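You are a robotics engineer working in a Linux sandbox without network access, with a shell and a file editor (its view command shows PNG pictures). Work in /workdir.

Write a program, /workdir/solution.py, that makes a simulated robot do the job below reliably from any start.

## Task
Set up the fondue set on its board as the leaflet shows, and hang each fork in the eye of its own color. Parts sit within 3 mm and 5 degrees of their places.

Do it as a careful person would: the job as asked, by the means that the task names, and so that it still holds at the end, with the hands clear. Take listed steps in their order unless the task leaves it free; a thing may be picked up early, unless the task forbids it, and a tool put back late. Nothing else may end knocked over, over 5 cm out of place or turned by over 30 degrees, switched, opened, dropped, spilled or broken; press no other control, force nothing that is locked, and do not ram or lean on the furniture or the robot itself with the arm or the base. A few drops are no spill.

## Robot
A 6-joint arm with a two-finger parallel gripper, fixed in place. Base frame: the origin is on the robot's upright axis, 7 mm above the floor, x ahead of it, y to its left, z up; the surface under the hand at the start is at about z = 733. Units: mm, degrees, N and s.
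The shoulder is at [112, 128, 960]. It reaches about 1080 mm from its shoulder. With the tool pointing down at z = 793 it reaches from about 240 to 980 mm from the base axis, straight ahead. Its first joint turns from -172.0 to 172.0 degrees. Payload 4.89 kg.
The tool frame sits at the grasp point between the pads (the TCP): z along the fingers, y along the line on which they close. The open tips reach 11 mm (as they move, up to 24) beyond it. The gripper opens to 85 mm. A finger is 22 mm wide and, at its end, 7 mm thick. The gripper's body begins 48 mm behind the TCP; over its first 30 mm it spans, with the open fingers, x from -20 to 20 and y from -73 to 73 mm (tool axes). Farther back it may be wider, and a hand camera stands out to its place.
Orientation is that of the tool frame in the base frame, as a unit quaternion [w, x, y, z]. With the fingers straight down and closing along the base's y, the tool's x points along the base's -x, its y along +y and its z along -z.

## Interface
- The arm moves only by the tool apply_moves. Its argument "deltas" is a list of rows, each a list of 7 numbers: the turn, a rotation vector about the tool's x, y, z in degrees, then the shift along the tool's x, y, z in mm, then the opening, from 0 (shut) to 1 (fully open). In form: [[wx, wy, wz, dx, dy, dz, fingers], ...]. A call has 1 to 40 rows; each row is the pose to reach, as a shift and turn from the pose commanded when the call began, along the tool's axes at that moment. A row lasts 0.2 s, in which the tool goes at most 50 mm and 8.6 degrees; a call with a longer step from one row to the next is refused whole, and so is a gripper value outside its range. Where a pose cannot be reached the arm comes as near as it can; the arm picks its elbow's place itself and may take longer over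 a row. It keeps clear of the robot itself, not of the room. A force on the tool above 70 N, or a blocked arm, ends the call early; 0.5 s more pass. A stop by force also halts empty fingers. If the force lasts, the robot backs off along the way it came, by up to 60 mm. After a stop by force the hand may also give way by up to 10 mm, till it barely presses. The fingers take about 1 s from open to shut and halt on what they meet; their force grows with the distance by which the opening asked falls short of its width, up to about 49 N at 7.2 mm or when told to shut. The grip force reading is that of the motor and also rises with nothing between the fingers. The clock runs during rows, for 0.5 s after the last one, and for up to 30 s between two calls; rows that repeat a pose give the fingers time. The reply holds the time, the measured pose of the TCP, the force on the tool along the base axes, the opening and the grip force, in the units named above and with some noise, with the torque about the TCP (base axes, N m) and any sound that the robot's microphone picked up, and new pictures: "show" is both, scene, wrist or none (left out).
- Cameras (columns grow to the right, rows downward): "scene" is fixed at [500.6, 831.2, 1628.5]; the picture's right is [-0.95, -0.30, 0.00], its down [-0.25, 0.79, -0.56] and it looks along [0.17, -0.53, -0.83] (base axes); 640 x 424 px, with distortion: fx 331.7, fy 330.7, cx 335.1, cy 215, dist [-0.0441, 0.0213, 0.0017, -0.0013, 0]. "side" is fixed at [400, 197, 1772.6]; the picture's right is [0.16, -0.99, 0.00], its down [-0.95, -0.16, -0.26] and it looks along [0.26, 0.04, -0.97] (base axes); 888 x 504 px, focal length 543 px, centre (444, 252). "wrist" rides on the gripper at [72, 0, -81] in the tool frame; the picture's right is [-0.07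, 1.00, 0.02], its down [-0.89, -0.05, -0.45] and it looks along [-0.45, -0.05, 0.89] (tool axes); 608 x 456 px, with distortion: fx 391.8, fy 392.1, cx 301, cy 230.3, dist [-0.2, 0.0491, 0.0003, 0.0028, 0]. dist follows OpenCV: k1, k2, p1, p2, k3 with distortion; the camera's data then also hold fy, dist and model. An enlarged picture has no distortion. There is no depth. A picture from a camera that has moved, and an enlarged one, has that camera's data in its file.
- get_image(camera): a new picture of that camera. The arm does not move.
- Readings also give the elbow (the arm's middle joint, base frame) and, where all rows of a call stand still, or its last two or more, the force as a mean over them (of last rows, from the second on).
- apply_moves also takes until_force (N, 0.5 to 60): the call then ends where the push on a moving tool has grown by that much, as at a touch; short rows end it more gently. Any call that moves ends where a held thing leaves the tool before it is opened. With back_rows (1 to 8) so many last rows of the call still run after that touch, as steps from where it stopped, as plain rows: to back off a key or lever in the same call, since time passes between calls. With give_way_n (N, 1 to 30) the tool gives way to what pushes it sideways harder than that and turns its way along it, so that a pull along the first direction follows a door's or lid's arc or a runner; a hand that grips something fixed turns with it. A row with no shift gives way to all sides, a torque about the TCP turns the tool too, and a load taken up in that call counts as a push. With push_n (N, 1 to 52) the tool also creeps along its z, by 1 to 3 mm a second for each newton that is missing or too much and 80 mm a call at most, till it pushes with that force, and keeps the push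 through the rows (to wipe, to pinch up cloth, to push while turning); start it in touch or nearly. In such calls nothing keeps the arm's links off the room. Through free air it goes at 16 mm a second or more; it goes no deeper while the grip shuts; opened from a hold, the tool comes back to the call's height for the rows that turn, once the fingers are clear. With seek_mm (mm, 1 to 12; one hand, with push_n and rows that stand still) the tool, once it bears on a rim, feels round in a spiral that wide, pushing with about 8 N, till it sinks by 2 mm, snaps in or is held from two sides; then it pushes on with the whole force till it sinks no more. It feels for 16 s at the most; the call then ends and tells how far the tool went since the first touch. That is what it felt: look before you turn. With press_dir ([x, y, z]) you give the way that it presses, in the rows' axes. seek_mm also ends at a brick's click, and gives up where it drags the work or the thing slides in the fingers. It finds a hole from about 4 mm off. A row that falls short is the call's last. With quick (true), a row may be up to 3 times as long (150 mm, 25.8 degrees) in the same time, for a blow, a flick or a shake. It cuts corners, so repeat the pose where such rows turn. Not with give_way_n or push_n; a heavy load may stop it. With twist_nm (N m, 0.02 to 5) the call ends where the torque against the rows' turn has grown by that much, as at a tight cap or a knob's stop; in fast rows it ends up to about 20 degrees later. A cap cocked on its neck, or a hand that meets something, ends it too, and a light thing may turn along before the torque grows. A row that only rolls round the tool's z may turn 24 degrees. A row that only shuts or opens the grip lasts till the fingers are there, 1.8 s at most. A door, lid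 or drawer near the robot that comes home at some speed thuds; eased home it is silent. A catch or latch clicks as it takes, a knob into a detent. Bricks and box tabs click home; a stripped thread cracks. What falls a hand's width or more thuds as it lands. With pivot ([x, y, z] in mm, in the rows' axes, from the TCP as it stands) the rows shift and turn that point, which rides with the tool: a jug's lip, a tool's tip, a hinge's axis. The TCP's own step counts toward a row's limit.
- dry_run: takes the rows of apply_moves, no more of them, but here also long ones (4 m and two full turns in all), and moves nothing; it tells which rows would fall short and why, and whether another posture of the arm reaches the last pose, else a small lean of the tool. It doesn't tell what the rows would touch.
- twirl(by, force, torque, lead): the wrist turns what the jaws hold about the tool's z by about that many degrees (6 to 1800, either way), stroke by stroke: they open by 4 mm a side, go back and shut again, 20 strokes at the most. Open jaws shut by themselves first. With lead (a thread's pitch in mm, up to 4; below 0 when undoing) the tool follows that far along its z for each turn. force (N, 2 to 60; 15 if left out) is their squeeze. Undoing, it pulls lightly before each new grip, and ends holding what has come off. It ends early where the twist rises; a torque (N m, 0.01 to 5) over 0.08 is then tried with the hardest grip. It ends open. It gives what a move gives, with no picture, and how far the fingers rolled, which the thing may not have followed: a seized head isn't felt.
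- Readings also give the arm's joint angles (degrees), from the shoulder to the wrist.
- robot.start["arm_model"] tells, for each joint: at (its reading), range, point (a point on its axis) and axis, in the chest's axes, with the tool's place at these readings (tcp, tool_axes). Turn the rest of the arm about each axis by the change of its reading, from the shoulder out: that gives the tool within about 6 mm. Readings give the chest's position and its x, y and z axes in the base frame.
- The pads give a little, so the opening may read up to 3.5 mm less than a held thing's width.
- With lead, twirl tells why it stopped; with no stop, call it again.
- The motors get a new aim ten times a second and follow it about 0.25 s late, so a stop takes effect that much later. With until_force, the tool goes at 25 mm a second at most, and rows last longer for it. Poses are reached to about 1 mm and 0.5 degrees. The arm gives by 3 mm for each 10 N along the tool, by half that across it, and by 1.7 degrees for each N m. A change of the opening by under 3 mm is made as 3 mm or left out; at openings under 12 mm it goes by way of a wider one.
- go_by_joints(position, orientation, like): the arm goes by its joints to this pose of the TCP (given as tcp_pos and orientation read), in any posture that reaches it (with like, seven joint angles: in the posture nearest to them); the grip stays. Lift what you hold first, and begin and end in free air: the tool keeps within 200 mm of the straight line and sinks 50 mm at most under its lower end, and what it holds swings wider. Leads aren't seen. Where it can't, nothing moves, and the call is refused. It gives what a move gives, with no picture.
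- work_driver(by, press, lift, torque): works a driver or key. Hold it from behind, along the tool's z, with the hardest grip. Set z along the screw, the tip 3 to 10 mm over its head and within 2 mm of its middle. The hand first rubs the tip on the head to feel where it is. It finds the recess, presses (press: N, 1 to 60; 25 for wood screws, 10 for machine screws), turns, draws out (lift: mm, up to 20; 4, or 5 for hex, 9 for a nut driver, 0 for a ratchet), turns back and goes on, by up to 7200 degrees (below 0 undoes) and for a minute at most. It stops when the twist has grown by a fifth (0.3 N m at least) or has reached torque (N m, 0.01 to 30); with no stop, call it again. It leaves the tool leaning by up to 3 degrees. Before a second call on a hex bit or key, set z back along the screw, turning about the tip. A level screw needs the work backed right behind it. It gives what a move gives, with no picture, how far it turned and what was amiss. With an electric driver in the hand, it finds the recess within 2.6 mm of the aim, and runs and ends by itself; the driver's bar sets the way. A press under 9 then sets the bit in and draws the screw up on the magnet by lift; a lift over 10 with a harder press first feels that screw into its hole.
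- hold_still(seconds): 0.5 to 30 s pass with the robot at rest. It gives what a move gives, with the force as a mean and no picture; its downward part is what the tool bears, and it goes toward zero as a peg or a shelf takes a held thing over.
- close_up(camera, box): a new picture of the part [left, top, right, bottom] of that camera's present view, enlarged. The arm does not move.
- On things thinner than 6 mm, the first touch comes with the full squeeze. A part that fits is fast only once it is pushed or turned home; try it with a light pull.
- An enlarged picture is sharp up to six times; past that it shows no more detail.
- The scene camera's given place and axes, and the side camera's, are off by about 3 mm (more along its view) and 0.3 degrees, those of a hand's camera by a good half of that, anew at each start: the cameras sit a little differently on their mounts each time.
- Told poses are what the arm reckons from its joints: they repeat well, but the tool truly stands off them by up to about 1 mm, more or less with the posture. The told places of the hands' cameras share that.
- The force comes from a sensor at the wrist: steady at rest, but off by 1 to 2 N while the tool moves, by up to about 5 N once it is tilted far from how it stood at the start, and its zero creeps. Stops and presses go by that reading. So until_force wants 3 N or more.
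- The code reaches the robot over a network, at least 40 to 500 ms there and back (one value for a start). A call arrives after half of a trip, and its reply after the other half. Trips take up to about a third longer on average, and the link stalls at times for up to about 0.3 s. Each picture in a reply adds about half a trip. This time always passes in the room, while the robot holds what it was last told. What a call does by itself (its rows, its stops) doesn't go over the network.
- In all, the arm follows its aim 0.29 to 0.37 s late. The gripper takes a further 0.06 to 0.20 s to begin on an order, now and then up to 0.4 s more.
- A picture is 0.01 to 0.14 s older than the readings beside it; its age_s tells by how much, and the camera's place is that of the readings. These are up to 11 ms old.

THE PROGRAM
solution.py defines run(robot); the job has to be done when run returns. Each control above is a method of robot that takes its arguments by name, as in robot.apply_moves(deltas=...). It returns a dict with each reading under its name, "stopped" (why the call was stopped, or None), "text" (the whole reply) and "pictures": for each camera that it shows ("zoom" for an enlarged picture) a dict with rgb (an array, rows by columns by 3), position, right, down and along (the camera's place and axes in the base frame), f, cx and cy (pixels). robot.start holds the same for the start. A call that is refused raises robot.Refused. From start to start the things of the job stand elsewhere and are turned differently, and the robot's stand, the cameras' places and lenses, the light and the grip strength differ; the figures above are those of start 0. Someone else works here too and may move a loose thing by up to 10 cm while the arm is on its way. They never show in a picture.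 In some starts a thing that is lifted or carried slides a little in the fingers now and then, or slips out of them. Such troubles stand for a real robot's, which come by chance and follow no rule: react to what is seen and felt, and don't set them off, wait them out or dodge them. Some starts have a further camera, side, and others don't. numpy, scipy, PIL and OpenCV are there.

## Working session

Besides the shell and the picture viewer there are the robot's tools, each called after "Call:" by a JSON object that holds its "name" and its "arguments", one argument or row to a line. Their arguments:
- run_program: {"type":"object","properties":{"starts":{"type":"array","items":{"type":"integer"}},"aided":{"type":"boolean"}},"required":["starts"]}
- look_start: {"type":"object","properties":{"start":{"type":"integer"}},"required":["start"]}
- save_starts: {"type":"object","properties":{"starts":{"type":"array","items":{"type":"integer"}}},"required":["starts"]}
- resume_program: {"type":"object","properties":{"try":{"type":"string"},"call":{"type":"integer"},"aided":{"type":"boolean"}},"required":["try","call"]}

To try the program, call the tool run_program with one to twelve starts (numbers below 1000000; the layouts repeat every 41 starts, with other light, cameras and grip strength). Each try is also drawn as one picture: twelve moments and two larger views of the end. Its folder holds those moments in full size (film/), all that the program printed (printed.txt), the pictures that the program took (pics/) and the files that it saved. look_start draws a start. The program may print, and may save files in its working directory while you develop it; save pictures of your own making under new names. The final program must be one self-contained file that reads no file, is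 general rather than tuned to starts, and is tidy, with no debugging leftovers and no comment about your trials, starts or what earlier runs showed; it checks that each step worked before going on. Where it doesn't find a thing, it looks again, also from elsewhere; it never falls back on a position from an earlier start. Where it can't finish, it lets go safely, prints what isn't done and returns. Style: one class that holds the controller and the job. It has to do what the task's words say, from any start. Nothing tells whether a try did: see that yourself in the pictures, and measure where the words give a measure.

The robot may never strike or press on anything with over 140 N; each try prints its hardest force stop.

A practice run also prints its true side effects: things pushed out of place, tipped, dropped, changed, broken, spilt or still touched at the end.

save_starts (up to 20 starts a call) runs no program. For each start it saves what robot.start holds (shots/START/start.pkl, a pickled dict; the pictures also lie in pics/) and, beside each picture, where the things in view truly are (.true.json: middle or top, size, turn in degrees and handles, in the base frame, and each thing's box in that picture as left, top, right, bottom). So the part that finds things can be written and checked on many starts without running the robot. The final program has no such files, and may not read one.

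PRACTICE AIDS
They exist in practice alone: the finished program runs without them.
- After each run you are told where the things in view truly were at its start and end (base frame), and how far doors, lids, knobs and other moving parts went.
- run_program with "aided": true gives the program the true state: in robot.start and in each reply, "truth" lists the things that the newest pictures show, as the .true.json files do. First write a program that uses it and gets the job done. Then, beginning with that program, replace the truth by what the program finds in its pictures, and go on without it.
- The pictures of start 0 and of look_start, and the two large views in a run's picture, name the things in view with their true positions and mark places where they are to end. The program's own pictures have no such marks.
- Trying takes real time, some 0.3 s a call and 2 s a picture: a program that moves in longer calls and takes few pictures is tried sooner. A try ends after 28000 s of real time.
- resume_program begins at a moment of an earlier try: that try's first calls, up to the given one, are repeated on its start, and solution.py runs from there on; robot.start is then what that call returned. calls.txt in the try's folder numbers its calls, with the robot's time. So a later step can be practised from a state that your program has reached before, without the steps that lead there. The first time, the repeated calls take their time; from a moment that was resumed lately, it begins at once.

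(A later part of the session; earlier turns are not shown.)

```bash
cd /workdir && cat src/8_job.py src/9_run.py
```

```text
    # ------------------------------------------------------------------ handling a part

    def above(self, pose, height):
        """The pose, raised in such a way that each finger stays in its plane."""
        return self.shifted(pose, height * (Z - pose[2, 1] * pose[:3, 1]))

    def take(self, part, grip):
        """Grips a part, if it still lies where it was seen."""
        hover, points = self.above(grip.pick, self.HOVER), self.obstacles(without=part)
        roomy = self.open_above(self.shifted(hover, -22 * Z), self.FULL_GAP + 10, points)
        self.travel(hover, self.FULL_GAP if roomy else grip.gap)
        view = self.close_up(self.body(part.kind, part.pose)[1], 10)
        others = self.bodies(part) + self.holder(part.kind, part.pose)
        turn = 0 if part.kind in self.ROUND else 1
        fit = self.fit([view], part.kind, part.pose, (0.7, 0.7, 0, 0, 0, turn), (2, 1), others)
        if fit.support < 0.3 and fit.seen[0] > 20:
            raise RuntimeError("it no longer lies where it was seen")
        hand = self.inverse(part.pose) @ grip.pick
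        part.pose, grip.pick = fit.pose, fit.pose @ hand
        self.set_fingers(grip.gap)
        self.misses.append(grip.pick)
        if not self.line(self.above(grip.pick, 32), pace=5, until_force=6):
            self.settle(self.above(grip.pick, 32))
            self.line(grip.pick, pace=2 if part.fallen else 4, until_force=6)
        if self.tool[2, 3] > grip.pick[2, 3] + 2.5:
            raise RuntimeError("the fingers met something on their way down")
        self.set_fingers(0)
        if not 0.6 * grip.width - 1.2 < self.gap < grip.width + 3:
            self.set_fingers(grip.gap)
            raise RuntimeError("the fingers did not close on it")
        self.misses.pop()
        offset = (self.inverse(self.tool) @ grip.pick)[:3, 3] * (1, 0, 1)
        self.held, self.hold, self.grip = part, grip, self.pose(offset) @ self.inverse(hand)
        self.emptied += self.bedding(part)
        part.placed = False
        for seat in self.seats:
            seat.done = seat.done and seat.part is not part

    def carry(self, pose):
        """Takes the held part to a pose."""
        goal = pose @ self.inverse(self.grip)
        if self.joints(goal, bend=5) is None:
            raise RuntimeError("it can't be brought there as it lies in the fingers")
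        self.travel(goal)

    def measure_grip(self):
        """Sees how the part lies in the fingers; returns by how far it has slid (mm)."""
        part, before = self.held, self.tool @ self.grip
        corners, others = self.body(part.kind, before)[1], self.bodies(part)
        views = [self.close_up(corners, 12),
                 *(self.close_up(np.r_[corners, others[0][1]], 5, camera) for camera in self.fixed)]
        board = self.fit(views, "board", self.board, (0.5, 0.5, 0, 0, 0, 0.3), (2, 1),
                         [*others[1:], self.body(part.kind, before)])
        if board.support < 0.3 and sum(board.seen) > 100:
            raise RuntimeError("the board is no longer where it was")
        pads = self.tool @ self.pose((self.tip_reach(self.gap) - 8) * Z)
        best = self.fit(views, part.kind, before, (0.5, 0.4, 0.6, 0.5, 0.5, 0.7), (2, 1, 0.7),
                        others, pads)
        for swing, drop in itertools.product((0, -5, 5, -10, 10, -16, 16), (0, 4, 8, 13)):
            if best.support < (0.85 if swing == 0 else 0.65):
                start = self.shifted(pads @ self.turn(swing * Y) @ self.inverse(pads) @ before,
                                     -drop * Z)
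                fit = self.fit(views, part.kind, start, (3, 0.4, 4, 1, 3, 1), (6, 4, 2, 1, 0.7),
                               others, pads)
                fit.support -= 0.12 + 0.003 * abs(swing)
                best = max(best, fit, key=lambda fit: fit.support)
        if best.support < 0.3:
            raise RuntimeError("it does not lie in the fingers as it should")
        self.grip = self.inverse(self.tool) @ best.pose
        return np.linalg.norm(self.body(part.kind, best.pose)[1] - corners, axis=1).max()

    def lower(self, pose, force):
        """Lowers the held part till it bears; returns how far above the pose it then is."""
        goal = pose @ self.inverse(self.grip)
        self.line(self.shifted(goal, -5 * Z), pace=2.5, until_force=force)
        return self.tool[2, 3] - goal[2, 3]

    def press(self, poses, **options):
        """Leads the tool through the poses while it presses down lightly."""
        self.follow(poses, push_n=6, press_dir=(-self.aim[2, :3]).tolist(), **options)
        self.aim = self.tool.copy()

    def insert(self, goal, depth):
        """Brings the held part over its goal, lines it up and lowers it till it is seated."""
        slack = max(2.5, 0.15 * depth)
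        for attempt in range(3):
            for _ in range(3):
                self.carry(self.shifted(goal, (depth + self.POISE) * Z))
                if self.measure_grip() < 2:
                    break
            self.settle(self.shifted(goal, (depth + 9) * Z) @ self.inverse(self.grip))
            short = self.lower(goal, 6)
            if short > slack and attempt == 1:
                self.press([self.aim] * 3, seek_mm=5)
                drift = (self.tool @ self.grip - goal)[:3, 3] * (1, 1, 0)
                short = self.lower(self.shifted(goal, drift), 6)
            if short < -4:
                raise RuntimeError("nothing bears it where it should sit")
            if short < slack:
                return
        raise RuntimeError("it did not go into its place")

    def twist(self, goal):
        """Turns the held fork in its eye."""
        start, end = self.shifted(self.held.pose, 2 * Z), self.shifted(goal, 2 * Z)
        self.follow([self.between(start, end, share) @ self.inverse(self.grip)
                     for share in np.linspace(0, 1, 28)])
        self.lower(goal, 4)

    def release(self):
        self.held.pose, self.held = self.tool @ self.grip, None
        self.set_fingers(self.hold.gap)
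        self.rise(self.HOVER)

    def rise(self, height):
        goal = self.drawn_in(self.shifted(self.aim, height * Z))
        stopped = goal is not None and self.line(goal, pace=12)
        if stopped and self.held:
            raise RuntimeError(stopped)

    def put_down(self, pose):
        """Sets the held part down on the table, with the tool at or just above a pose."""
        part = self.held
        try:
            self.rise(40)
            self.travel(self.shifted(pose, 35 * Z))
        except RuntimeError as setback:
            print(f"{part.kind}: {setback}")
            pose = self.shifted(self.aim, (pose[2, 3] + 10 - self.aim[2, 3]) * Z)
        if self.held:
            sink = np.clip(self.tip_height(pose, self.gap) - self.table - 1, 0, 3)
            self.line(self.shifted(pose, -sink * Z), pace=2.5, until_force=5)
            self.release()
            part.fallen = True

    def lose_part(self):
        """Notes that the held part has fallen, and about where."""
        part, self.held = self.held, None
        part.pose, part.fallen = self.tool @ self.grip, True
        part.pose[2, 3] -= self.body(part.kind, part.pose)[1][:, 2].min() - self.table
        self.opening = self.hold.gap
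        raise RuntimeError("it has slipped out of the fingers")

    # ------------------------------------------------------------------ the job

    def all_seats(self):
        """The parts' places on the board in the leaflet's order, with how deep each goes in."""
        def seat(kind, pose, depth):
            return Record(kind=kind, pose=pose, depth=depth, part=None, done=False, tries=0)

        def central(kind, height, depth, turn=0):
            return seat(kind, self.pose(self.SEAT + height * Z, turn * Z), depth)

        return [central("cup", 16, 7), central("cover", 37, 7),
                *(seat("leg", self.socket(angle, 16), 20) for angle in self.SOCKETS),
                central("ring", 87.6, 8), central("pot", 96.3, 8, 200), central("lid", 151.3, 7),
                *(seat(f"{colour} fork", self.pose(eye), 93)
                  for colour, eye in zip(self.colours, self.EYES))]

    def home(self, seat):
        return self.board @ self.sized(seat.pose)

    def fork_order(self, seats):
        """The eyes in the order in which the hand, leaning along their bar, meets no hung fork."""
        points = self.obstacles()

        def effort(order):
            spots = [self.apply(self.board, (seat.pose[:3, 3] + 32 * Z) * self.scale)
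                     for seat in order]
            heading = self.heading(spots[0] - spots[-1])
            return sum(min(self.effort(self.hand_pose(spot, heading, 55), 20, points, 125), 70)
                       for spot in spots)

        return min(seats, seats[::-1], key=effort)

    def goals(self, seat):
        """The poses, with their costs, in which a part may be set down on its seat."""
        home = self.home(seat)
        if seat.kind in self.ROUND:
            return [(0, self.pose(home[:3, 3], a * Z)) for a in range(0, 360, 15)]
        if seat.kind == "leg":
            return [(0, home), (0, home @ self.turn(180 * Z))]
        period = 360 if seat.kind == "pot" else 180
        turns = sorted((abs(self.wrapped(a, period)), a) for a in range(0, 360, 15))
        return [(50 * (left > 0) + left / 6, home @ self.turn(a * Z)) for left, a in turns]

    def free_places(self, part, stance):
        """Poses, with their costs, in which a part can rest so on a free spot of the table."""
        shadow = self.thinned(self.cloud(part, stance), 12)
        steps, headings = np.arange(-450, 450, 20), np.arange(0, 360, 20)[:, None] * Z
        spots = self.board[:3, 3] + self.box_corners(steps, steps, (0,))
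        spots = spots[self.on_table(spots) > 50]
        shadows = spots[:, None, None] + shadow @ self.matrices(-headings)
        tree = cKDTree(self.obstacles(without=part)[:, :2])
        room = np.minimum(tree.query(shadows[..., :2], distance_upper_bound=50)[0].min(2), 50)
        detour = sum(np.linalg.norm(spots - end[:3, 3], axis=1) for end in (part.pose, self.board))
        stretch = np.abs(np.hypot(*(spots - self.arm.base)[:, :2].T) - 620)
        brink = np.maximum(110 - self.on_table(spots), 0)
        costs = (50 - room) / 2 + (detour / 60 + stretch / 20 + brink / 5)[:, None]
        places = {}
        for i, j in sorted(np.argwhere(room > 16).tolist(), key=lambda pair: costs[tuple(pair)]):
            cell = (j, *spots[i, :2] // 100)
            if cell not in places and len(places) < 150:
                places[cell] = costs[i, j], self.pose(spots[i], headings[j]) @ stance
        return places.values()

    def handy_places(self, part, stance, goals, rise):
        """Free places, with costs that tell how well a part gets from there to its goals."""
        lift = -self.middle(part, stance) * (1, 1, 0) - self.body(part.kind, stance)[1].min(0) * Z
        stance = self.shifted(stance, lift)
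        points, hands = self.obstacles(self.middle(part, goals[0][1]), part), []
        grips = (grip for grip in self.grips(Record(kind=part.kind, pose=stance), goals[0][1])
                 if grip.gap > grip.width + 10 and self.tip_height(grip.pick, grip.gap) > 0.9)
        for grip in itertools.islice(grips, 30):
            hand, gaps = self.inverse(stance) @ grip.pick, (grip.width, grip.gap)
            efforts = [cost + self.effort(goal @ hand, gaps, points, rise) for cost, goal in goals[:10]]
            hands.append((grip.cost + min(150, *efforts), hand, grip.gap))
        hands = sorted(hands, key=lambda item: item[0])[:3]
        places = [(cost + min(later + self.effort(pose @ hand, gap, points, self.HOVER)
                              for later, hand, gap in hands), pose)
                  for cost, pose in self.free_places(part, stance)]
        return sorted((place for place in places if place[0] < np.inf), key=lambda place: place[0])

    def lay_aside(self, part, goals, rise):
        """Puts a part where it can be gripped for its goals; returns whether there was a way."""
        stances = [] if part.kind.endswith("fork") else [np.eye(4)]
        if part.kind.endswith(self.SLIM):
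            stances.append(max((self.turn(90 * X, a * Z) for a in range(0, 360, 90)),
                               key=lambda face: face[2, :3] @ part.pose[2, :3]))
        best = None
        for stance in stances:
            places = self.handy_places(part, stance, goals, rise)[:25]
            if places:
                best = self.plan(part, places, self.HOVER, best.total if best else np.inf) or best
        if best:
            self.take(part, best)
            self.put_down(best.goal @ self.inverse(self.grip))
        return best is not None

    def drag(self, part):
        """Slides a part into the open under the finger tips; returns whether there was a way."""
        points = self.obstacles(self.middle(part), part)
        for shift, touch in itertools.product(self.slides(part), self.touches(part)[:60]):
            shares = np.linspace(0, 1, int(np.linalg.norm(shift) / 4) + 2)
            way = [self.shifted(touch, share * shift) for share in shares]
            if (all(self.effort(pose, 0, points, self.HOVER) < np.inf for pose in way[::-2])
                    and self.open_above(touch, 0, points) and self.open_above(way[-1], 0, points)):
                self.travel(self.climb(touch, touch[2, 3] + 170)[-1], 0)
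                self.set_fingers(0)
                self.travel(self.shifted(touch, 20 * Z))
                if not self.line(touch, pace=2, until_force=5):
                    self.press([touch] * 5 + way)
                    part.pose, part.fallen = self.shifted(part.pose, shift), True
                self.rise(self.HOVER)
                return True
        return False

    def lid_on_top(self):
        return any(part.kind == "lid" and part.pose[2, 3] > self.table + 110 for part in self.known())

    def examine(self, seat):
        """Measures the part that was set on a seat: whether it is there, and turned right."""
        part, home = seat.part, self.home(seat)
        kind = "handle" if part.kind == "pot" and self.lid_on_top() else part.kind
        others = self.bodies(part)
        start = self.pose(home[:3, 3], self.heading(part.pose[:, 0]) * Z)
        lean, turn = 2.5 if kind.endswith(self.SLIM) else 0.5, 0 if kind in self.ROUND else 6
        for swings, slant in (((-55, 55), 28), ((30, -30), 14)):
            views = self.look(self.body(kind, start)[1], 15, swings, 290, slant)
            seated = self.fit(views, kind, start, (0.5, 0.5, 0.3, lean, lean, turn),
                              (5, 3, 1.5, 0.7) if turn else (2, 1, 0.7), others)
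            free = self.fit(views, kind, start, (5, 5, 5, 5, 5, turn), (8, 5, 3, 1.5, 0.7), others)
            fit = free if 0.75 * free.support > seated.support else seated
            part.pose, error = fit.pose, self.inverse(home) @ fit.pose
            part.placed = (fit.support > 0.4 and np.linalg.norm(error[:3, 3]) < 2.7
                           and self.angle(error[:3, 2], Z) < 4.5)
            twist = self.wrapped(self.heading(error[:, 0]), 360 if part.kind == "pot" else 180)
            seat.done = part.placed and (part.kind in (*self.ROUND, "leg") or abs(twist) < 3.5)
            if seat.done:
                break
        part.fallen = not part.placed

    def free_up(self, part, goals, rise):
        """Does the next best thing for a part on which the hand finds no grip for its goals."""
        tried, part.laid = part.laid, True
        if self.lay_aside(part, goals, rise) or not tried:
            return
        if self.leeway < 10 or not self.drag(part):
            if self.leeway >= 20:
                raise LookupError(f"there is no way to grip the {part.kind}")
            self.leeway += 10

    def install(self, seat):
        """One try at bringing a part onto its seat, or at turning it right there."""
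        if seat.kind == "pot" and self.lid_on_top():
            lid = next(other for other in self.seats if other.kind == "lid")
            part = lid.part if lid.part.placed else self.find("lid")
            self.free_up(part, self.goals(lid), self.HOVER)
            return
        part = seat.part if seat.part and seat.part.placed else self.find(seat.kind)
        goals, depth = self.goals(seat), seat.depth * self.scale
        hanging = part.placed and part.kind.endswith("fork")
        rise = 0 if hanging else depth + self.POISE
        grip = self.plan(part, goals, rise, np.inf if part.placed or part.laid else 120)
        if grip is None:
            self.free_up(part, goals, rise)
            return
        self.take(part, grip)
        seat.part, part.laid = part, False
        if hanging:
            self.twist(grip.goal)
        else:
            self.rise(40)
            self.insert(grip.goal, depth)
        self.release()
        part.pose, self.leeway = grip.goal, 0
        self.examine(seat)

    def take_stock(self):
        """After a setback: frees the hand, and checks the board and what may be upset on it."""
        if self.held:
            self.put_down(self.hold.pick)
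        self.rise(self.HOVER)
        self.track_board()
        for kind in {part.kind for part in self.known() if part.fallen}:
            self.find(kind)
        done = [seat for seat in self.seats if seat.done]
        stack = [seat for seat in done if not seat.kind.endswith("fork")]
        for seat in stack[-1:]:
            self.examine(seat)

    def assemble(self):
        """Works through the seats in their order, going back to any whose part has been upset."""
        upset = False
        while not all(seat.done for seat in self.seats):
            seat = next(seat for seat in self.seats if not seat.done)
            seat.tries += 1
            if seat.tries > 20:
                raise LookupError(f"no way was found to put the {seat.kind} in its place")
            try:
                if upset:
                    self.take_stock()
                    upset = False
                    continue
                self.install(seat)
                if all(seat.done for seat in self.seats):
                    for uncovered in self.seats[:5:-1]:
                        self.examine(uncovered)
            except (RuntimeError, self.robot.Refused) as setback:
                print(f"{seat.kind}: {setback}")
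                upset = True

    def run(self):
        try:
            self.explore()
            self.seats[-4:] = self.fork_order(self.seats[-4:])
            self.assemble()
        except (LookupError, RuntimeError, self.robot.Refused) as trouble:
            print(f"Giving up: {trouble}")
        try:
            if self.held:
                self.put_down(self.hold.pick)
            self.stand_back()
        except (RuntimeError, self.robot.Refused) as trouble:
            print(f"Drawing back: {trouble}")
        undone = [seat.kind for seat in self.seats if not seat.done]
        print(f"Not done: {', '.join(undone)}" if undone else "The fondue set is set up.")


def run(robot):
    FondueJob(robot).run()
```

```bash
cd /workdir && cat src/6_plan.py
```

```text
    # ------------------------------------------------------------------ room for the hand

    @staticmethod
    def thinned(points, spacing):
        """The highest of the points in each cell of a grid."""
        points = points[np.argsort(-points[:, 2])]
        cells = (points // spacing).astype(np.int64) @ (1, 1 << 14, 1 << 28)
        return points[np.unique(cells, return_index=True)[1]]

    @classmethod
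    def surface(cls, shape, spacing=2):
        patches = []
        for a, b, c, d in shape.corners[shape.faces]:
            lengths = np.linalg.norm([[b - a, c - d], [d - a, c - b]], axis=2).max(1)
            across, along = (lengths / spacing + 2).astype(int)
            patches.extend(np.linspace(np.linspace(a, b, across), np.linspace(d, c, across), along))
        return cls.thinned(np.concatenate(patches), spacing)

    def all_surfaces(self):
        """Points on each kind of thing, and on what may lie under a fork on its rest."""
        def slab(x, y, width, depth, low, high):
            return self.block([(width / 2, depth / 2, z) for z in (low, high)], None,
                              self.pose((x, y, 0)))

        roof = [[(x, y, z) for y, z in ((-6, 0), (140, 254), (205, 0))] for x in (-206, 206)]
        surfaces = {kind: self.surface(shape) for kind, shape in self.shapes.items()}
        surfaces["board"] = self.surface(self.joined(
            self.shapes["board"], slab(0, 0, 250, 180, 8, 16), slab(98, 0, 16, 154, 108, 115)))
        surfaces["rest"] = self.surface(self.joined(
            slab(0, 0, 80, 140, 0, 5), slab(0, -54, 80, 40, 0, 15), slab(0, 35, 80, 46, 0, 20)))
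        surfaces["slot"] = self.surface(slab(0, 0, 60, 44, -5, 17))
        surfaces["leaflet"] = self.surface(
            self.loft([[(-206, 110, 80)] * 3, *roof, [(206, 110, 80)] * 3], None), 8)
        return surfaces

    def cloud(self, part, pose=None):
        return self.apply(part.pose if pose is None else pose, self.surfaces[part.kind] * self.scale)

    def bedding(self, part):
        """The piece of the rack or rest, if any, that a part lies in, as (kind, pose)."""
        if self.holder(part.kind, part.pose):
            return [("slot", part.pose)]
        if (part.kind.endswith("fork") and abs(part.pose[2, 2]) < 0.3 and not part.fallen
                and part.pose[2, 3] > self.table + 11):
            return [("rest", self.pose((*part.pose[:2, 3], self.table),
                                       (self.heading(part.pose[:3, 2]) + 90) * Z))]
        return []

    def obstacles(self, near=None, without=None):
        """Points on all that stands on the table, closely spaced around one place."""
        things = [] if self.board is None else [("board", self.board)]
        things += [(part.kind, part.pose) for part in self.known(without)]
        things += [(kind, self.shifted(pose, -self.leeway * Z))
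                   for kind, pose in sum(map(self.bedding, self.known()), self.emptied)]
        points = np.concatenate([self.scenery] + [self.apply(pose, self.surfaces[kind] * self.scale)
                                                  for kind, pose in things])
        close = points[:0] if near is None else points[np.linalg.norm(points - near, axis=1) < 85]
        return np.r_[self.thinned(points, 8), close]

    def on_table(self, points):
        """How far points lie within the borders of the table."""
        return np.min([offset - points @ normal for normal, offset in self.borders], 0)

    MARGINS = [1, 1, 1, 1, 2, 2, 2, 2, 2, 5, 4, 6, 6, 6, 6]     # least room for each block (mm)

    def distances(self, frame, blocks, points):
        """How far each block, given by its corners in a frame, is from points, table and walls."""
        local = self.apply(self.inverse(frame), points).astype(np.float32)
        for block in blocks:
            corners = self.apply(frame, block)
            near = local[points[:, 2] > corners[:, 2].min() - (100 if len(block) < 3 else 25)]
            outside = near - np.clip(near, block.min(0), block.max(0))
            yield min(np.einsum("ij,ij->i", outside, outside).min(initial=1e6) ** 0.5,
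                      corners[:, 2].min() - self.table,
                      *(offset + 2 * self.leeway - (corners @ normal).max()
                        for normal, offset in self.fences))

    def room(self, pose, gaps, points):
        """The free room around fingers, palm, camera, wrist and forearm, at one or more gaps."""
        x, y, z = self.mount[:3, 3]
        fingers = map(np.concatenate, zip(*map(self.finger_blocks, np.atleast_1d(gaps))))
        camera = self.box_corners((-57, x + 27), (y - 18, y + 18), (-128, max(z + 3, -80)))
        corners = self.skeleton(self.joints(pose, bend=0))[1]
        knots = self.apply(self.inverse(pose), [*corners[3:], 0.3 * corners[2] + 0.7 * corners[3]])
        room = self.distances(pose, [*fingers, camera, np.outer((-200, -115), Z), *knots[:, None]],
                              points)
        return (distance - radius for distance, radius in zip(room, [0] * 10 + [41, 62, 70, 70, 50]))

    def ease(self, pose, gaps, points):
        """The least room around the hand and arm, counted in margins; zero if it is too little."""
        least = np.inf
        for distance, margin in zip(self.room(pose, gaps, points), self.MARGINS):
            least = min(least, distance / margin)
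            if least < 0.8:
                return 0
        return least

    def climb(self, pose, level):
        """Poses that lead from a pose up to a level, drawn in where they are out of reach."""
        heights = np.linspace(0, level - pose[2, 3], int(abs(level - pose[2, 3]) / 22) + 2)
        poses = (self.drawn_in(self.shifted(pose, height * Z)) for height in heights[1:])
        return [pose for pose in poses if pose is not None]

    def open_above(self, pose, gaps, points):
        """Whether the hand can come down to a pose, and go up from it, without meeting anything."""
        return all(self.ease(step, gaps, points) for step in self.climb(pose, pose[2, 3] + 170))

    def route(self, goal, level, inward):
        """Poses that lead across by the joints, on a level and in a curve, to above the goal."""
        def on_level(pose, inward=0):
            shift = (level - pose[2, 3]) * Z - inward * self.direction(self.bearing(pose[:3, 3]))
            pose = self.drawn_in(self.shifted(pose, shift))
            return None if pose is None else self.joints(pose, bend=0)

        first, last = on_level(self.aim), on_level(goal)
        if first is None or last is None:
            return None
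        middle = on_level(self.skeleton((first + last) / 2)[0], inward)
        bulge = 0 if middle is None else 4 * middle - 2 * (first + last)
        for count in itertools.count(2, 3):
            poses = [self.skeleton(first + (last - first) * share + bulge * share * (1 - share))[0]
                     for share in np.linspace(0, 1, count)]
            steps = np.linalg.norm([self.step(a, b) for a, b in zip(poses, poses[1:])], axis=2)
            if np.all(steps < (7.5, 35 if self.held else 45)):
                reachable = all(self.joints(pose, bend=4) is not None for pose in poses)
                return poses if reachable else None

    def travel(self, goal, gap=None):
        """Goes up, across and down to a pose, as low as there is room for the hand and its load.

        Empty fingers take on a new gap on their way across.
        """
        points, gap = self.obstacles(without=self.held), self.opening if gap is None else gap

        def room(pose):
            least = min(self.room(pose, (self.gap, max(gap, self.gap * bool(self.held))), points))
            if self.held:
                load = self.shapes[self.held.kind].corners * self.scale
                least = min(least, *self.distances(pose @ self.grip, [load], points))
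            return least

        lowest, best = max(self.aim[2, 3], goal[2, 3]), (np.inf, 0, None)
        levels = np.arange(lowest, max(lowest + 1, self.table + 420), 25)
        for level, inward in itertools.product(levels, (0, 60, -60, 120)):
            cost = (level - lowest) / 15 + abs(inward) / 60
            poses = cost < best[0] and self.route(goal, level, inward)
            least = min(map(room, poses)) if poses else 0
            if least > 3:
                cost += max(22 - least, 0) ** 2 / 8
                if self.held:
                    inside = self.on_table(np.array(poses)[:, :3, 3])
                    cost += np.maximum(min(*inside[[0, -1]], 120) - inside, 0).max() / 10
                best = min(best, (cost, level, poses), key=lambda way: way[0])
        _, level, poses = best
        if poses is None:
            raise RuntimeError("there is no free way for the arm")
        up = self.climb(self.aim, level)
        way = up + poses + self.climb(goal, level)[::-1] + [goal]
        gaps, self.opening = [self.opening] * len(up), gap
        stopped = self.follow(way, gaps)
        if stopped:
            if "blocked" in stopped:
                reached = np.argmin([np.linalg.norm((pose - self.tool)[:3, 3]) for pose in way])
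                self.line(way[max(reached - 1, 0)]) or self.follow(way[:reached][::-1])
                self.fences = [(normal, offset - 15) for normal, offset in self.fences]
            raise RuntimeError(stopped)

    # ------------------------------------------------------------------ choosing a grip

    def lying_holds(self, part, rough):
        """Ways to hold a fork or leg that lies; rough ones only serve to lay it down elsewhere."""
        def hold(cost, z, half, width, depths, roll=0, turn=0):
            frame = self.turn((up + roll) * Z) @ self.pose((half, 0, z), 90 * Y, turn * Z)
            return cost + abs(roll) / 2, frame, self.direction(abs(roll)) @ (width, 2 * half, 0), depths

        up = max(range(0, 360, 90), key=lambda a: part.pose[2, :3] @ self.direction(a))
        rolls = (0, -10, 10, -20, 20, -40, 40) if rough else (0,)
        if part.kind == "leg":
            half, width = (3, 24) if up % 180 else (12, 6)
            depths = (2 * half - 1.4, half + 0.5)
            holds = [hold(2 * rank, z, half, width, depths, roll) for roll in rolls[:3]
                     for rank, z in enumerate((60, 50, 68, 38, 25, 12))]
            spare = [hold(15, 40, half, 80, depths, turn=90)]
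        else:
            holds = [hold(2 * rank, z, 6.5, 13, (15.5, 11.6, 9, 6.8), roll) for roll in rolls
                     for rank, z in enumerate((25, 32, 19, 40, 50, 9))]
            spare = [hold(20, z, 1.5, 3, (6.5, 4), roll) for roll in rolls for z in (-30, -55)]
        return [(cost, frame @ self.turn(a * Z), width, depths)
                for cost, frame, width, depths in holds + spare * rough for a in (0, 180)]

    def holds(self, part, goal):
        """Ways to hold a part: (cost, frame on top of what is gripped, its width, depths of grip).

        The fingers close along the frame's y.
        """
        around, quarters = range(0, 360, 15), range(0, 360, 90)
        if part.kind in ("cup", "cover", "lid"):
            top, width, depths = {"cup": (28, 54, (13, 10, 7)), "cover": (17, 54, (8.5,)),
                                  "lid": (39, 25.8, (17, 13))}[part.kind]
            holds = [(0, self.pose(top * Z, a * Z), width, depths) for a in around]
        elif part.kind in ("ring", "pot"):
            top, radius, depths = {"ring": (16, 51.4, (12,)), "pot": (62, 58, (24,))}[part.kind]
            holds = [(0, self.pose(radius * self.direction(a) + top * Z, (a + side) * Z), 5, depths)
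                     for a in around for side in (90, -90)]
        elif part.pose[2, 2] < 0.7:
            holds = self.lying_holds(part, bool(goal[2, 2] < 0.5))
        elif part.kind == "leg":
            holds = [(0, self.pose(80 * Z, a * Z), 24, (30, 22)) if a % 180 else
                     (30, self.pose(80 * Z, a * Z), 6, (30, 22)) for a in quarters]
        else:
            holds = [(0, self.pose(57 * Z, a * Z), 13, (20, 14)) for a in quarters]
        return [(cost, part.pose @ self.sized(frame), width * self.scale,
                 np.multiply(depths, self.scale)) for cost, frame, width, depths in holds]

    def grips(self, part, goal):
        """All the poses in which the hand might take a part to a goal, the handiest first."""
        down = -part.pose[:3, :3] @ goal[2, :3]         # the direction that is to point down
        slant = 0.6 * self.angle(down, -Z)
        pad = self.box_corners(np.linspace(-11, 11, 12), (0,), np.linspace(-36, 0, 19))
        grips = []
        for cost, frame, width, depths in self.holds(part, goal):
            cost += 150 * frame[2, 1] ** 2
            cost += 25 * sum(np.linalg.norm(miss[:3, 3] - frame[:3, 3]) < 25
                             and abs(miss[:3, 1] @ frame[:3, 1]) > 0.9 for miss in self.misses)
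            for tilt, (rank, depth) in itertools.product(range(-50, 51, 5), enumerate(depths)):
                hand = self.hand_pose((0, 0, 0), 0, tilt)
                points = self.apply(hand, pad + self.tip_reach(width) * Z)
                top = points[:, 2].min() + depth
                hand[:3, 3] = -points[points[:, 2] < top, 0].mean(), 0, -top
                pick = frame @ hand
                lean = self.angle(pick[:3, 2], down)
                grips += [Record(pick=pick, width=width, gap=width + slack,
                                 cost=cost + 4 * rank ** 2 + 0.6 * abs(lean - slant) + extra)
                          for slack, extra in ((14, 0), (8, 3), (4, 8))
                          if 12 < width + slack <= self.FULL_GAP and lean < 82]
        return sorted(grips, key=lambda grip: grip.cost)

    def effort(self, pose, gaps, points, rise):
        """How awkward it is to come down to a pose from so high above; infinite if it can't be."""
        angles, above = self.joints(pose), self.joints(self.shifted(pose, rise * Z))
        if angles is None or above is None or abs(angles[5]) > 168:
            return np.inf
        ease = self.ease(pose, gaps, points)
        return ((max(60 / ease - 15, 0) if ease else np.inf) + abs(angles[5]) / 15
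                + 0.7 * max(28 - min(angles[2], above[2]), 0) + max(abs(angles[4] - 90) - 60, 0))

    def covered(self, part):
        """Whether a part would catch on something if it were lifted."""
        own, points = self.cloud(part), self.obstacles(self.middle(part), part)
        beneath = cKDTree(own[:, :2]).query_ball_point(points[:, :2], 3)
        return sum(bool(below) and point[2] > own[below, 2].max() + 12
                   for point, below in zip(points, beneath)) > 2

    def plan(self, part, goals, rise, limit=np.inf):
        """The best grip with which to bring a part to one of the goals, given as (cost, pose)."""
        here = self.obstacles(self.middle(part))
        there = self.obstacles(self.middle(part, goals[0][1]), part)
        best, known = None, {}

        def recall(test, pose, gaps, *more):
            key = (test, gaps, *(pose[:3] * 20).round().astype(int).flat)
            if key not in known:
                known[key] = test(pose, gaps, *more)
            return known[key]

        for grip in [] if self.covered(part) else self.grips(part, goals[0][1]):
            if grip.cost + goals[0][0] >= limit:
                break
            taken = grip.cost + self.effort(grip.pick, grip.gap, here, self.HOVER)
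            hand, gaps = self.inverse(part.pose) @ grip.pick, (grip.width, grip.gap)
            for cost, goal in goals:
                if taken + cost >= limit:
                    break
                total = taken + cost + recall(self.effort, goal @ hand, gaps, there,
                                              max(rise, self.HOVER))
                if total < limit and all(recall(self.open_above, end, gaps, there)
                                         for end in (grip.pick, goal @ hand)):
                    best, limit, grip.goal, grip.total = grip, total - 1, goal, total
        return best

    def touches(self, part):
        """Poses that bring the tips of the shut fingers just over a part, the handiest first."""
        own, points = self.cloud(part), self.obstacles(self.middle(part))
        tips = self.box_corners((-10, 10), (0,), (self.tip_reach(0),))
        found = []
        for top in self.random.choice(self.thinned(own, (6, 6, 1e4)), 4000):
            tilt = self.random.choice(range(-50, 51, 10))
            hand = self.hand_pose((0, 0, 0), self.random.uniform(0, 360), tilt)
            ends = self.apply(hand, tips)
            hand[:3, 3] = top + 4 * Z - ends[ends[:, 2] < ends[:, 2].min() + 1].mean(0)
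            found.append((self.effort(hand, 0, points, self.HOVER) + abs(tilt) / 5
                          + np.linalg.norm((top - own.mean(0))[:2]), hand))
        return [hand for cost, hand in sorted(found, key=lambda item: item[0]) if cost < np.inf]

    def slides(self, part):
        """Level shifts that bring a part further into the open, the most helpful first."""
        own, middle = self.cloud(part), self.middle(part)
        points, tree = self.obstacles(middle, part), cKDTree(own)
        points = points[points[:, 2] > own[:, 2].min() + 3]

        def contacts(shift):
            return np.sum(tree.query(points - shift, distance_upper_bound=3)[0] < 3)

        def openness(shift):
            spot = middle + shift
            room = np.linalg.norm((points - spot)[:, :2], axis=1) - 0.4 * (points - spot)[:, 2]
            stretch = max(np.hypot(*(spot - self.arm.base)[:2]) - 850, 0)
            return min(room.min(), self.on_table(spot), 80) - stretch / 2

        shifts, at_first = [], contacts(0)
        for direction in self.direction(np.arange(0, 360, 15)):
            for shift in np.outer(range(5, 101, 5), direction):
                if (contacts(shift) > at_first + 2
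                        or self.on_board(middle, -10) and not self.on_board(middle + shift, -10)):
                    break
                shifts.append(shift)
        return sorted((shift for shift in shifts if openness(shift) > openness(0) + 4),
                      key=lambda shift: np.linalg.norm(shift) / 10 - openness(shift))
```

```bash
cd /workdir && cat src/7_look.py
```

```text
    # ------------------------------------------------------------------ looking around

    def sized(self, pose):
        """A pose within the set, brought from the nominal size to the true one."""
        return self.shifted(pose, pose[:3, 3] * (self.scale - 1))

    def middle(self, part, pose=None):
        corners = self.body(part.kind, part.pose if pose is None else pose)[1]
        return (corners.min(0) + corners.max(0)) / 2

    def known(self, *without):
        return [part for part in self.parts
                if part.pose is not None and not any(part is other for other in without)]

    def bodies(self, *without):
        """The shapes of the board and of the parts whose places are known."""
        return [self.body("board", self.board),
                *(self.body(part.kind, part.pose) for part in self.known(*without))]

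    def look(self, points, margin, swings, height=270, slant=18):
        """Views of some points by the hand's camera, from several sides."""
        views = []
        for swing in swings:
            self.travel(self.viewpoint(np.mean(points, 0), swing, height, slant), self.FULL_GAP)
            views.append(self.close_up(points, margin))
        return views

    def board_guesses(self):
        """Rough poses of the board: from the fixed cameras, then from a sweep of the hand's."""
        ahead = self.arm.base + 600 * X
        for camera in self.fixed:
            yield self.spot_board(self.picture(camera), ahead, 900)
        start = self.bearing(self.aim[:3, 3])
        for swing in (0, 25, 50, -20):
            spot = self.arm.base + 480 * self.direction(start + swing)
            self.travel(self.hand_pose((*spot[:2], self.table + 420), start + swing))
            yield self.spot_board(self.picture(), ahead, 900)

    def find_board(self):
        """A fit of the board, and the views from which it was made."""
        for guess in filter(None, self.board_guesses()):
            views = self.look(self.body("board", guess.pose)[1], 25, (-70, 70, 0), 270, 20)
            rough = self.spot_board(views[-1], guess.pose[:3, 3], 130)
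            if rough is not None:
                fit = self.fit_sized(views, "board", rough.pose, rough.size, (8, 8, 10, 2, 0.03),
                                     (10, 6, 4, 2, 1, 0.7), (2, 0.2))
                if min(fit.supports) > 0.6:
                    return fit, views
        raise LookupError("the board was not found")

    def track_board(self):
        """Sees whether the board has been pushed, and if so, follows it with all that is on it."""
        views = self.look(self.body("board", self.board)[1], 110, (-60, 60), 300)
        riders = [part for part in self.parts if part.placed]

        def fit_from(pose, play, reaches):
            move = pose @ self.inverse(self.board)
            return self.fit(views, "board", pose, (play, play, 0, 0, 0, play / 2), reaches,
                            [self.body(part.kind, move @ part.pose) for part in riders])

        unmoved = fit_from(self.board, 0.3, (1.5, 1))
        if unmoved.support > 0.7:
            return
        spots = self.scan(views, "eyes", np.eye(4), self.board[:3, 3], 250)
        rough = [fit_from(pose, 8, (10, 6, 4, 2)) for _, pose in [(0, self.board), *spots]]
        best = max((fit_from(fit.pose, 2, (3, 2, 1, 0.7)) for fit in rough),
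                   key=lambda fit: fit.support)
        if best.support > max(unmoved.support + 0.15, 0.55):
            for part in riders:
                part.pose = best.pose @ self.inverse(self.board) @ part.pose
            self.board = best.pose

    def calibrate(self):
        """Measures the board, the table's height and the cameras' mounts; returns overviews."""
        def adopt(fit):
            self.board, self.scale, self.table = fit.pose, fit.size, fit.pose[2, 3]

        def refit(trim):
            fit = self.fit_sized(views, "board", self.board, self.scale, (8, 8, 10, 2, 0.03),
                                 (8, 5, 3, 2, 1, 0.7), trim)
            adopt(fit)
            remount(fit.trim)

        def remount(change):
            self.trim["wrist"] = self.trim["wrist"] @ change
            for view in views:
                view.pose = view.pose @ change

        first, views = self.find_board()
        adopt(first)
        self.colours = self.read_eyes(views)
        self.shapes["board"], self.seats = self.board_shape(self.colours), self.all_seats()
        overviews = self.overview()
        views += overviews
        refit((2, 0.2))
        bare = Record(**vars(overviews[0]))
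        bare.usable = np.ones_like(bare.usable)
        pads = self.fit_sized([bare], "pads", bare.tool, 1, np.zeros(5), (8, 6, 4, 2, 1), (4, 0))
        if pads.support > 0.7:                  # only the fingers tell the camera's height
            along = self.mount[2, :3]
            remount(self.pose(along * (along @ pads.trim[:3, 3])))
            refit((0, 0.1))
        self.align_fixed_cameras()
        return overviews

    def overview(self):
        """Views of the whole work area from high above."""
        centre = self.board[:3, 3]
        frame = self.pose(centre + 380 * Z, self.bearing(centre) * Z)
        views = []
        for x, y, heading, tilt in ((-190, -230, -12, -12), (-100, -200, -70, 0), (50, -230, -12, -5),
                                    (50, 20, 0, -5), (-190, 20, 0, -12), (-190, 270, 13, -12),
                                    (50, 270, 13, -5), (80, 440, 22, 8), (-60, 440, 22, 5)):
            pose = self.drawn_in(frame @ self.hand_pose((x, y, 0), heading, tilt))
            if pose is not None and min(self.room(pose, self.FULL_GAP, self.obstacles())) > 15:
                self.travel(pose, self.FULL_GAP)
                views.append(self.picture())
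        return views

    def survey(self, views):
        """Notes where the loose parts lie."""
        self.overviews = views
        for part in self.parts:
            part.pose = part.pose if part.placed else None
        for fallen, kind in itertools.product((False, True), self.SEARCH_ORDER):
            self.identify(self.loose(kind, fallen), views, self.board[:3, 3], 680)

    def explore(self):
        """Finds the board, the leaflet, the parts, the table's borders and other tall things."""
        overviews = self.calibrate()
        views = overviews + [self.picture(camera) for camera in self.trim if camera != "wrist"]
        self.leaflet = self.spot_leaflet(views)
        self.survey(overviews)
        spots = [self.middle(part) for part in self.known()]
        spots += list(self.apply(self.board, self.box_corners((-110, 110), (-80, 80), (0,))))
        heading = self.bearing(self.board[:3, 3]) - 90
        if self.leaflet:
            heading = self.heading(self.leaflet.pose[:, 0])
            spots += list(self.apply(self.leaflet.pose, [180 * X, -180 * X]))
            self.scenery = self.apply(self.leaflet.pose, self.surfaces["leaflet"] * self.leaflet.size)
        self.scenery = np.r_[self.scenery, self.tall_things(views)]
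        self.find_borders(views, spots, heading - 90)

    def table_edge(self, views, spots, normal, margin):
        """The clearest edge more than a margin beyond the spots: its clarity and its offset."""
        along = np.cross(Z, normal)
        offsets = np.sort(spots @ normal)[-2] + np.arange(margin, 480, 3)
        lengths = np.linspace(*np.sort(spots @ along)[[1, -2]], 40)
        grid = offsets[:, None, None] * normal + lengths[:, None] * along + self.table * Z
        hits, seen = 0, 20
        for view in views:
            pixels = self.project(view, grid)
            colours = self.sample(self.tone_map(view, "rgb"), pixels)
            usable = ndimage.minimum_filter1d(self.sample(view.usable, pixels), 5, axis=0)
            slopes = np.gradient(colours, axis=0) * usable[..., None]
            slopes /= np.maximum(np.linalg.norm(slopes, axis=2, keepdims=True), 0.04)
            hits, seen = hits + np.linalg.norm(slopes.sum(1), axis=1), seen + usable.sum(1)
        clarity = hits / seen
        return clarity.max(), offsets[np.argmax(clarity > 0.85 * clarity.max())] + 3

    def find_borders(self, views, spots, front):
        """Notes the table's edges around the spots; a wall may stand behind each of its ends."""
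        sides = [self.direction(front + turn + np.arange(0, 360, 90)) for turn in range(-30, 31)]
        edges = [[self.table_edge(views, spots, *side) for side in zip(four, (8, 90, 8, 90))]
                 for four in sides]
        best = np.argmax(np.sum(np.array(edges)[..., 0] ** 2, 1))
        for side, (normal, (clarity, edge)) in enumerate(zip(sides[best], edges[best])):
            last, shows = np.max(spots @ normal), clarity > 0.5
            self.borders.append((normal, edge if shows and side != 2 else last + 30))
            if side % 2:
                self.fences.append((normal, edge + 5 if shows else last + 400))

    def align_fixed_cameras(self):
        """Corrects the fixed cameras' poses on the board; those that see it badly are left out."""
        for camera in list(self.fixed):
            view = self.close_up(self.body("board", self.board)[1], 25, camera)
            fit = self.fit_sized([view], "board", self.board, self.scale, np.zeros(5),
                                 (18, 12, 8, 4, 2, 1), (4, 0.35))
            self.trim[camera] = fit.trim
            if fit.support < 0.6:
                self.fixed.remove(camera)

    def stand_back(self):
        bearing = self.bearing(self.board[:3, 3])
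        spot = self.arm.base + 330 * self.direction(bearing)
        self.travel(self.hand_pose((*spot[:2], self.table + 330), bearing))

    def tall_things(self, views):
        """Points on tall coloured things that are no parts of the set."""
        steps = np.arange(-750, 750, 7)
        spots = self.board[:3, 3] + self.box_corners(steps, steps, (0,))
        spots, seen, hits = spots[cKDTree(self.obstacles()[:, :2]).query(spots[:, :2])[0] > 45], 0, 0
        for view in views:
            marks = [self.tone_map(view, colour) > 0.05 for colour in self.COLOURS]
            own = self.paint(view, view.pose, self.bodies()) >= self.TONES.index("vivid")
            foreign = (np.any([mark * (mark.mean() < 0.15) for mark in marks], 0)
                       & ~ndimage.binary_dilation(own, iterations=5)).astype(np.uint8)
            for height in (45, 70, 95):
                pixels = self.project(view, spots + height * Z)
                usable = self.sample(view.usable, pixels).astype(int)
                seen, hits = seen + usable, hits + usable * self.sample(foreign, pixels)
        column = self.box_corners((-6, 6), (-6, 6), range(20, 125, 8))
        return (spots[(seen >= 6) & (hits > 0.7 * seen), None] + column).reshape(-1, 3)

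    def rests(self, kind):
        """How a kind of part lies at first and how after a fall, each with its pose's play."""
        if kind.endswith("fork"):
            rests = [(self.pose(20.5 * Z, 90 * X), (5, 5, 2, 3, 0, 8)),
                     (self.pose(6.5 * Z, 90 * X), (5, 5, 0.2, 0.2, 0, 8))]
        elif kind == "leg":
            rests = [(self.pose(5 * Z), (5, 5, 0, 0.3, 0, 12)),
                     (self.pose(), (5, 5, 0, 0.3, 0, 12)),
                     (self.pose(3 * Z, 90 * X), (5, 5, 0.2, 0.2, 0.2, 10)),
                     (self.pose(12 * Z, 90 * X, 90 * Z), (5, 5, 0.2, 0.2, 0.2, 10)),
                     (self.pose(19 * Z, 90 * X), (5, 5, 3, 6, 3, 10))]
        else:
            turn = 0 if kind in self.ROUND else 8
            rests = [(self.pose(), (5, 5, 0, 0, 0, turn)),
                     (self.pose(16 * Z), (5, 5, 4, 6, 6, turn))]
        return [(self.sized(rest), play) for rest, play in rests]

    def candidates(self, parts, views, centre, radius):
        """Fits to all that might be one of some like parts, around a place."""
        kind, others, found = parts[0].kind, self.bodies(*parts), []
        veiled = [self.veiled(view, kind, others) for view in views] if parts[0].fallen else views
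        for rest, play in self.rests(kind):
            spots = self.scan(veiled, kind, rest, centre, radius)
            found += self.detect(views, kind, spots, play, others)
            if not parts[0].fallen:
                return found
        found, free = self.borne(parts[0], views, found), (5, 5, 5, 10, 10, 10)
        if views is not self.overviews:
            spots = self.rummage(veiled, kind, centre, radius)
            spots += [(0.5, part.pose) for part in parts if part.pose is not None]
            spots += [(0.6, self.home(seat) @ change) for seat in self.seats
                      if seat.kind == kind and not seat.done
                      and np.linalg.norm((self.home(seat)[:3, 3] - centre)[:2]) < radius
                      for change in [np.eye(4), *self.tippings()]]
            found += self.borne(parts[0], views, self.detect(views, kind, spots, free, others))
            spots = [(0.9 * fit.match, fit.pose @ change) for change in self.lookalikes(kind)
                     for fit in sorted(found, key=lambda fit: fit.score)[-1:]]
            found += self.borne(parts[0], views, self.detect(views, kind, spots, free, others))
        return found

    def borne(self, part, views, fits):
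        """The fits, marked down where the part floats, sinks in, is overturned or hardly shows."""
        tree = cKDTree(self.obstacles(without=part))
        for fit in fits:
            points = self.cloud(part, fit.pose)[::5]
            height = np.min(points[:, 2] - 15 * self.on_board(points, -6)) - self.table
            gap = min(height, tree.query(points, distance_upper_bound=40)[0].min() - 4)
            if not self.holder(part.kind, fit.pose):
                whole = self.fit(views, part.kind, fit.pose, np.full(6, 0.01), (1,)).seen
                fit.support *= min(sum(fit.seen) / (0.6 * sum(whole) + 1), 1)
                fit.score = fit.match * fit.support ** 2 / (1 + max(gap / 10, -height / 3, 0) ** 2)
            fit.pose[2, 3] -= min(height, 0)
            fit.support *= height > -8
            if not part.kind.endswith(self.SLIM):
                fit.score *= 0.7 + 0.3 * fit.pose[2, 2]
        return fits

    def on_board(self, points, margin=0):
        local = self.apply(self.inverse(self.board), points)[..., :2] / self.scale
        return np.all(np.abs(local) < np.add((125, 90), margin), -1)

    def tippings(self):
        return [self.pose(3 * Z, 15 * self.direction(a)) for a in range(0, 360, 45)]

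    def lookalikes(self, kind):
        """Changes of a part's pose after which it looks much the same."""
        if kind.endswith("fork"):
            return [self.pose(shift * Z, roll * Z) for shift in (0, 15) for roll in range(0, 180, 30)]
        if kind == "leg":
            return [end @ self.turn(roll * Z) for roll in range(0, 180, 45)
                    for end in (np.eye(4), self.pose(80 * self.scale * Z, 180 * Y))]
        return self.tippings()

    def loose(self, kind, *fallen):
        return [part for part in self.parts
                if part.kind == kind and not part.placed and part.fallen in fallen]

    def identify(self, parts, views, centre, radius, least=0.25):
        """Renews the poses of some like parts around a place; returns those that were seen.

        At least so large a share of a part's outline has to show in the views.
        """
        def apart(pose, point):
            return 15 if pose is None else np.linalg.norm((pose[:3, 3] - point)[:2])

        def promise(fit):
            return fit.score * 0.4 ** sum(apart(pose, fit.pose[:3, 3]) < 12 for pose in self.decoys)

        if not any(apart(part.pose, centre) < radius for part in parts):
            return []
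        fits = [fit for fit in self.candidates(parts, views, centre, radius)
                if fit.support > least and fit.match * fit.support > 0.37 * least]
        seen = []
        for fit in sorted(fits, key=promise, reverse=True):
            stray = seen and apart(seen[0].pose, fit.pose[:3, 3]) > 100
            if parts and not stray and self.vacant(parts, fit.pose):
                part, *parts = sorted(parts, key=lambda part: apart(part.pose, fit.pose[:3, 3]))
                part.pose = fit.pose
                part.fallen = part.fallen and not self.holder(part.kind, part.pose)
                seen.append(part)
        return seen

    def vacant(self, parts, pose):
        """Whether one of some like parts could be at a pose, given where the other things are."""
        kind, fallen, middle = parts[0].kind, parts[0].fallen, self.middle(parts[0], pose)
        if self.on_board(middle, 4) and not fallen:
            return False
        radius = {"pot": 60, "lid": 55, "ring": 58, "cup": 30, "cover": 30}
        return all(np.linalg.norm((middle - self.middle(other))[:2])
                   > max(radius.get(other.kind, 17), radius.get(kind, 17))
                   for other in self.known(*parts) if other.kind == kind or not fallen)

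    def find(self, kind):
        """A loose part of a kind, whose pose has just been measured."""
        loose, least = self.loose(kind, False, True), 0.58 if kind == "leg" else 0.45
        for attempt in range(10):
            known = [part for part in loose if part.pose is not None]
            lost = any(part.fallen and part.pose is None for part in loose)
            if not known or lost and attempt == 1:
                next(part for part in loose if part.pose is None).fallen = True
                self.survey(self.overview())
                continue
            part = min(known, key=lambda part: (not part.fallen, np.hypot(*part.pose[:2, 3])))
            centre, corners = self.middle(part), self.body(kind, part.pose)[1]
            swings, slant, margin, radius = np.array([-30, 30]), 18, 40, 60
            if self.holder(kind, part.pose):
                across = self.wrapped(self.heading(part.pose[:, 0]) - self.bearing(centre), 180)
                swings, margin, radius = swings + 0.7 * across, 75, 90
            elif part.fallen:
                swings, slant = self.random.uniform(-12, 12) + np.array([-60, 0, 60]), 26
            views = self.look(corners, margin, swings, slant=slant)
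            seen = self.identify(self.loose(kind, part.fallen), views, centre, radius, least)
            if not any(other is part for other in seen):
                self.decoys.append(part.pose)
                part.pose, part.fallen = None, True
                views = self.look([centre], 300, (50, 0, -50), 360, 24)
                self.identify([part], views, centre, 220, 0.4)
                continue
            for other in self.SEARCH_ORDER:
                if other != kind and other.split()[-1] == kind.split()[-1]:
                    self.identify(self.loose(other, False), views, centre, 75, least)
            if np.linalg.norm(self.middle(part) - centre) < 0.6 * margin:
                return part
        raise LookupError(f"the {kind} was not found")
```

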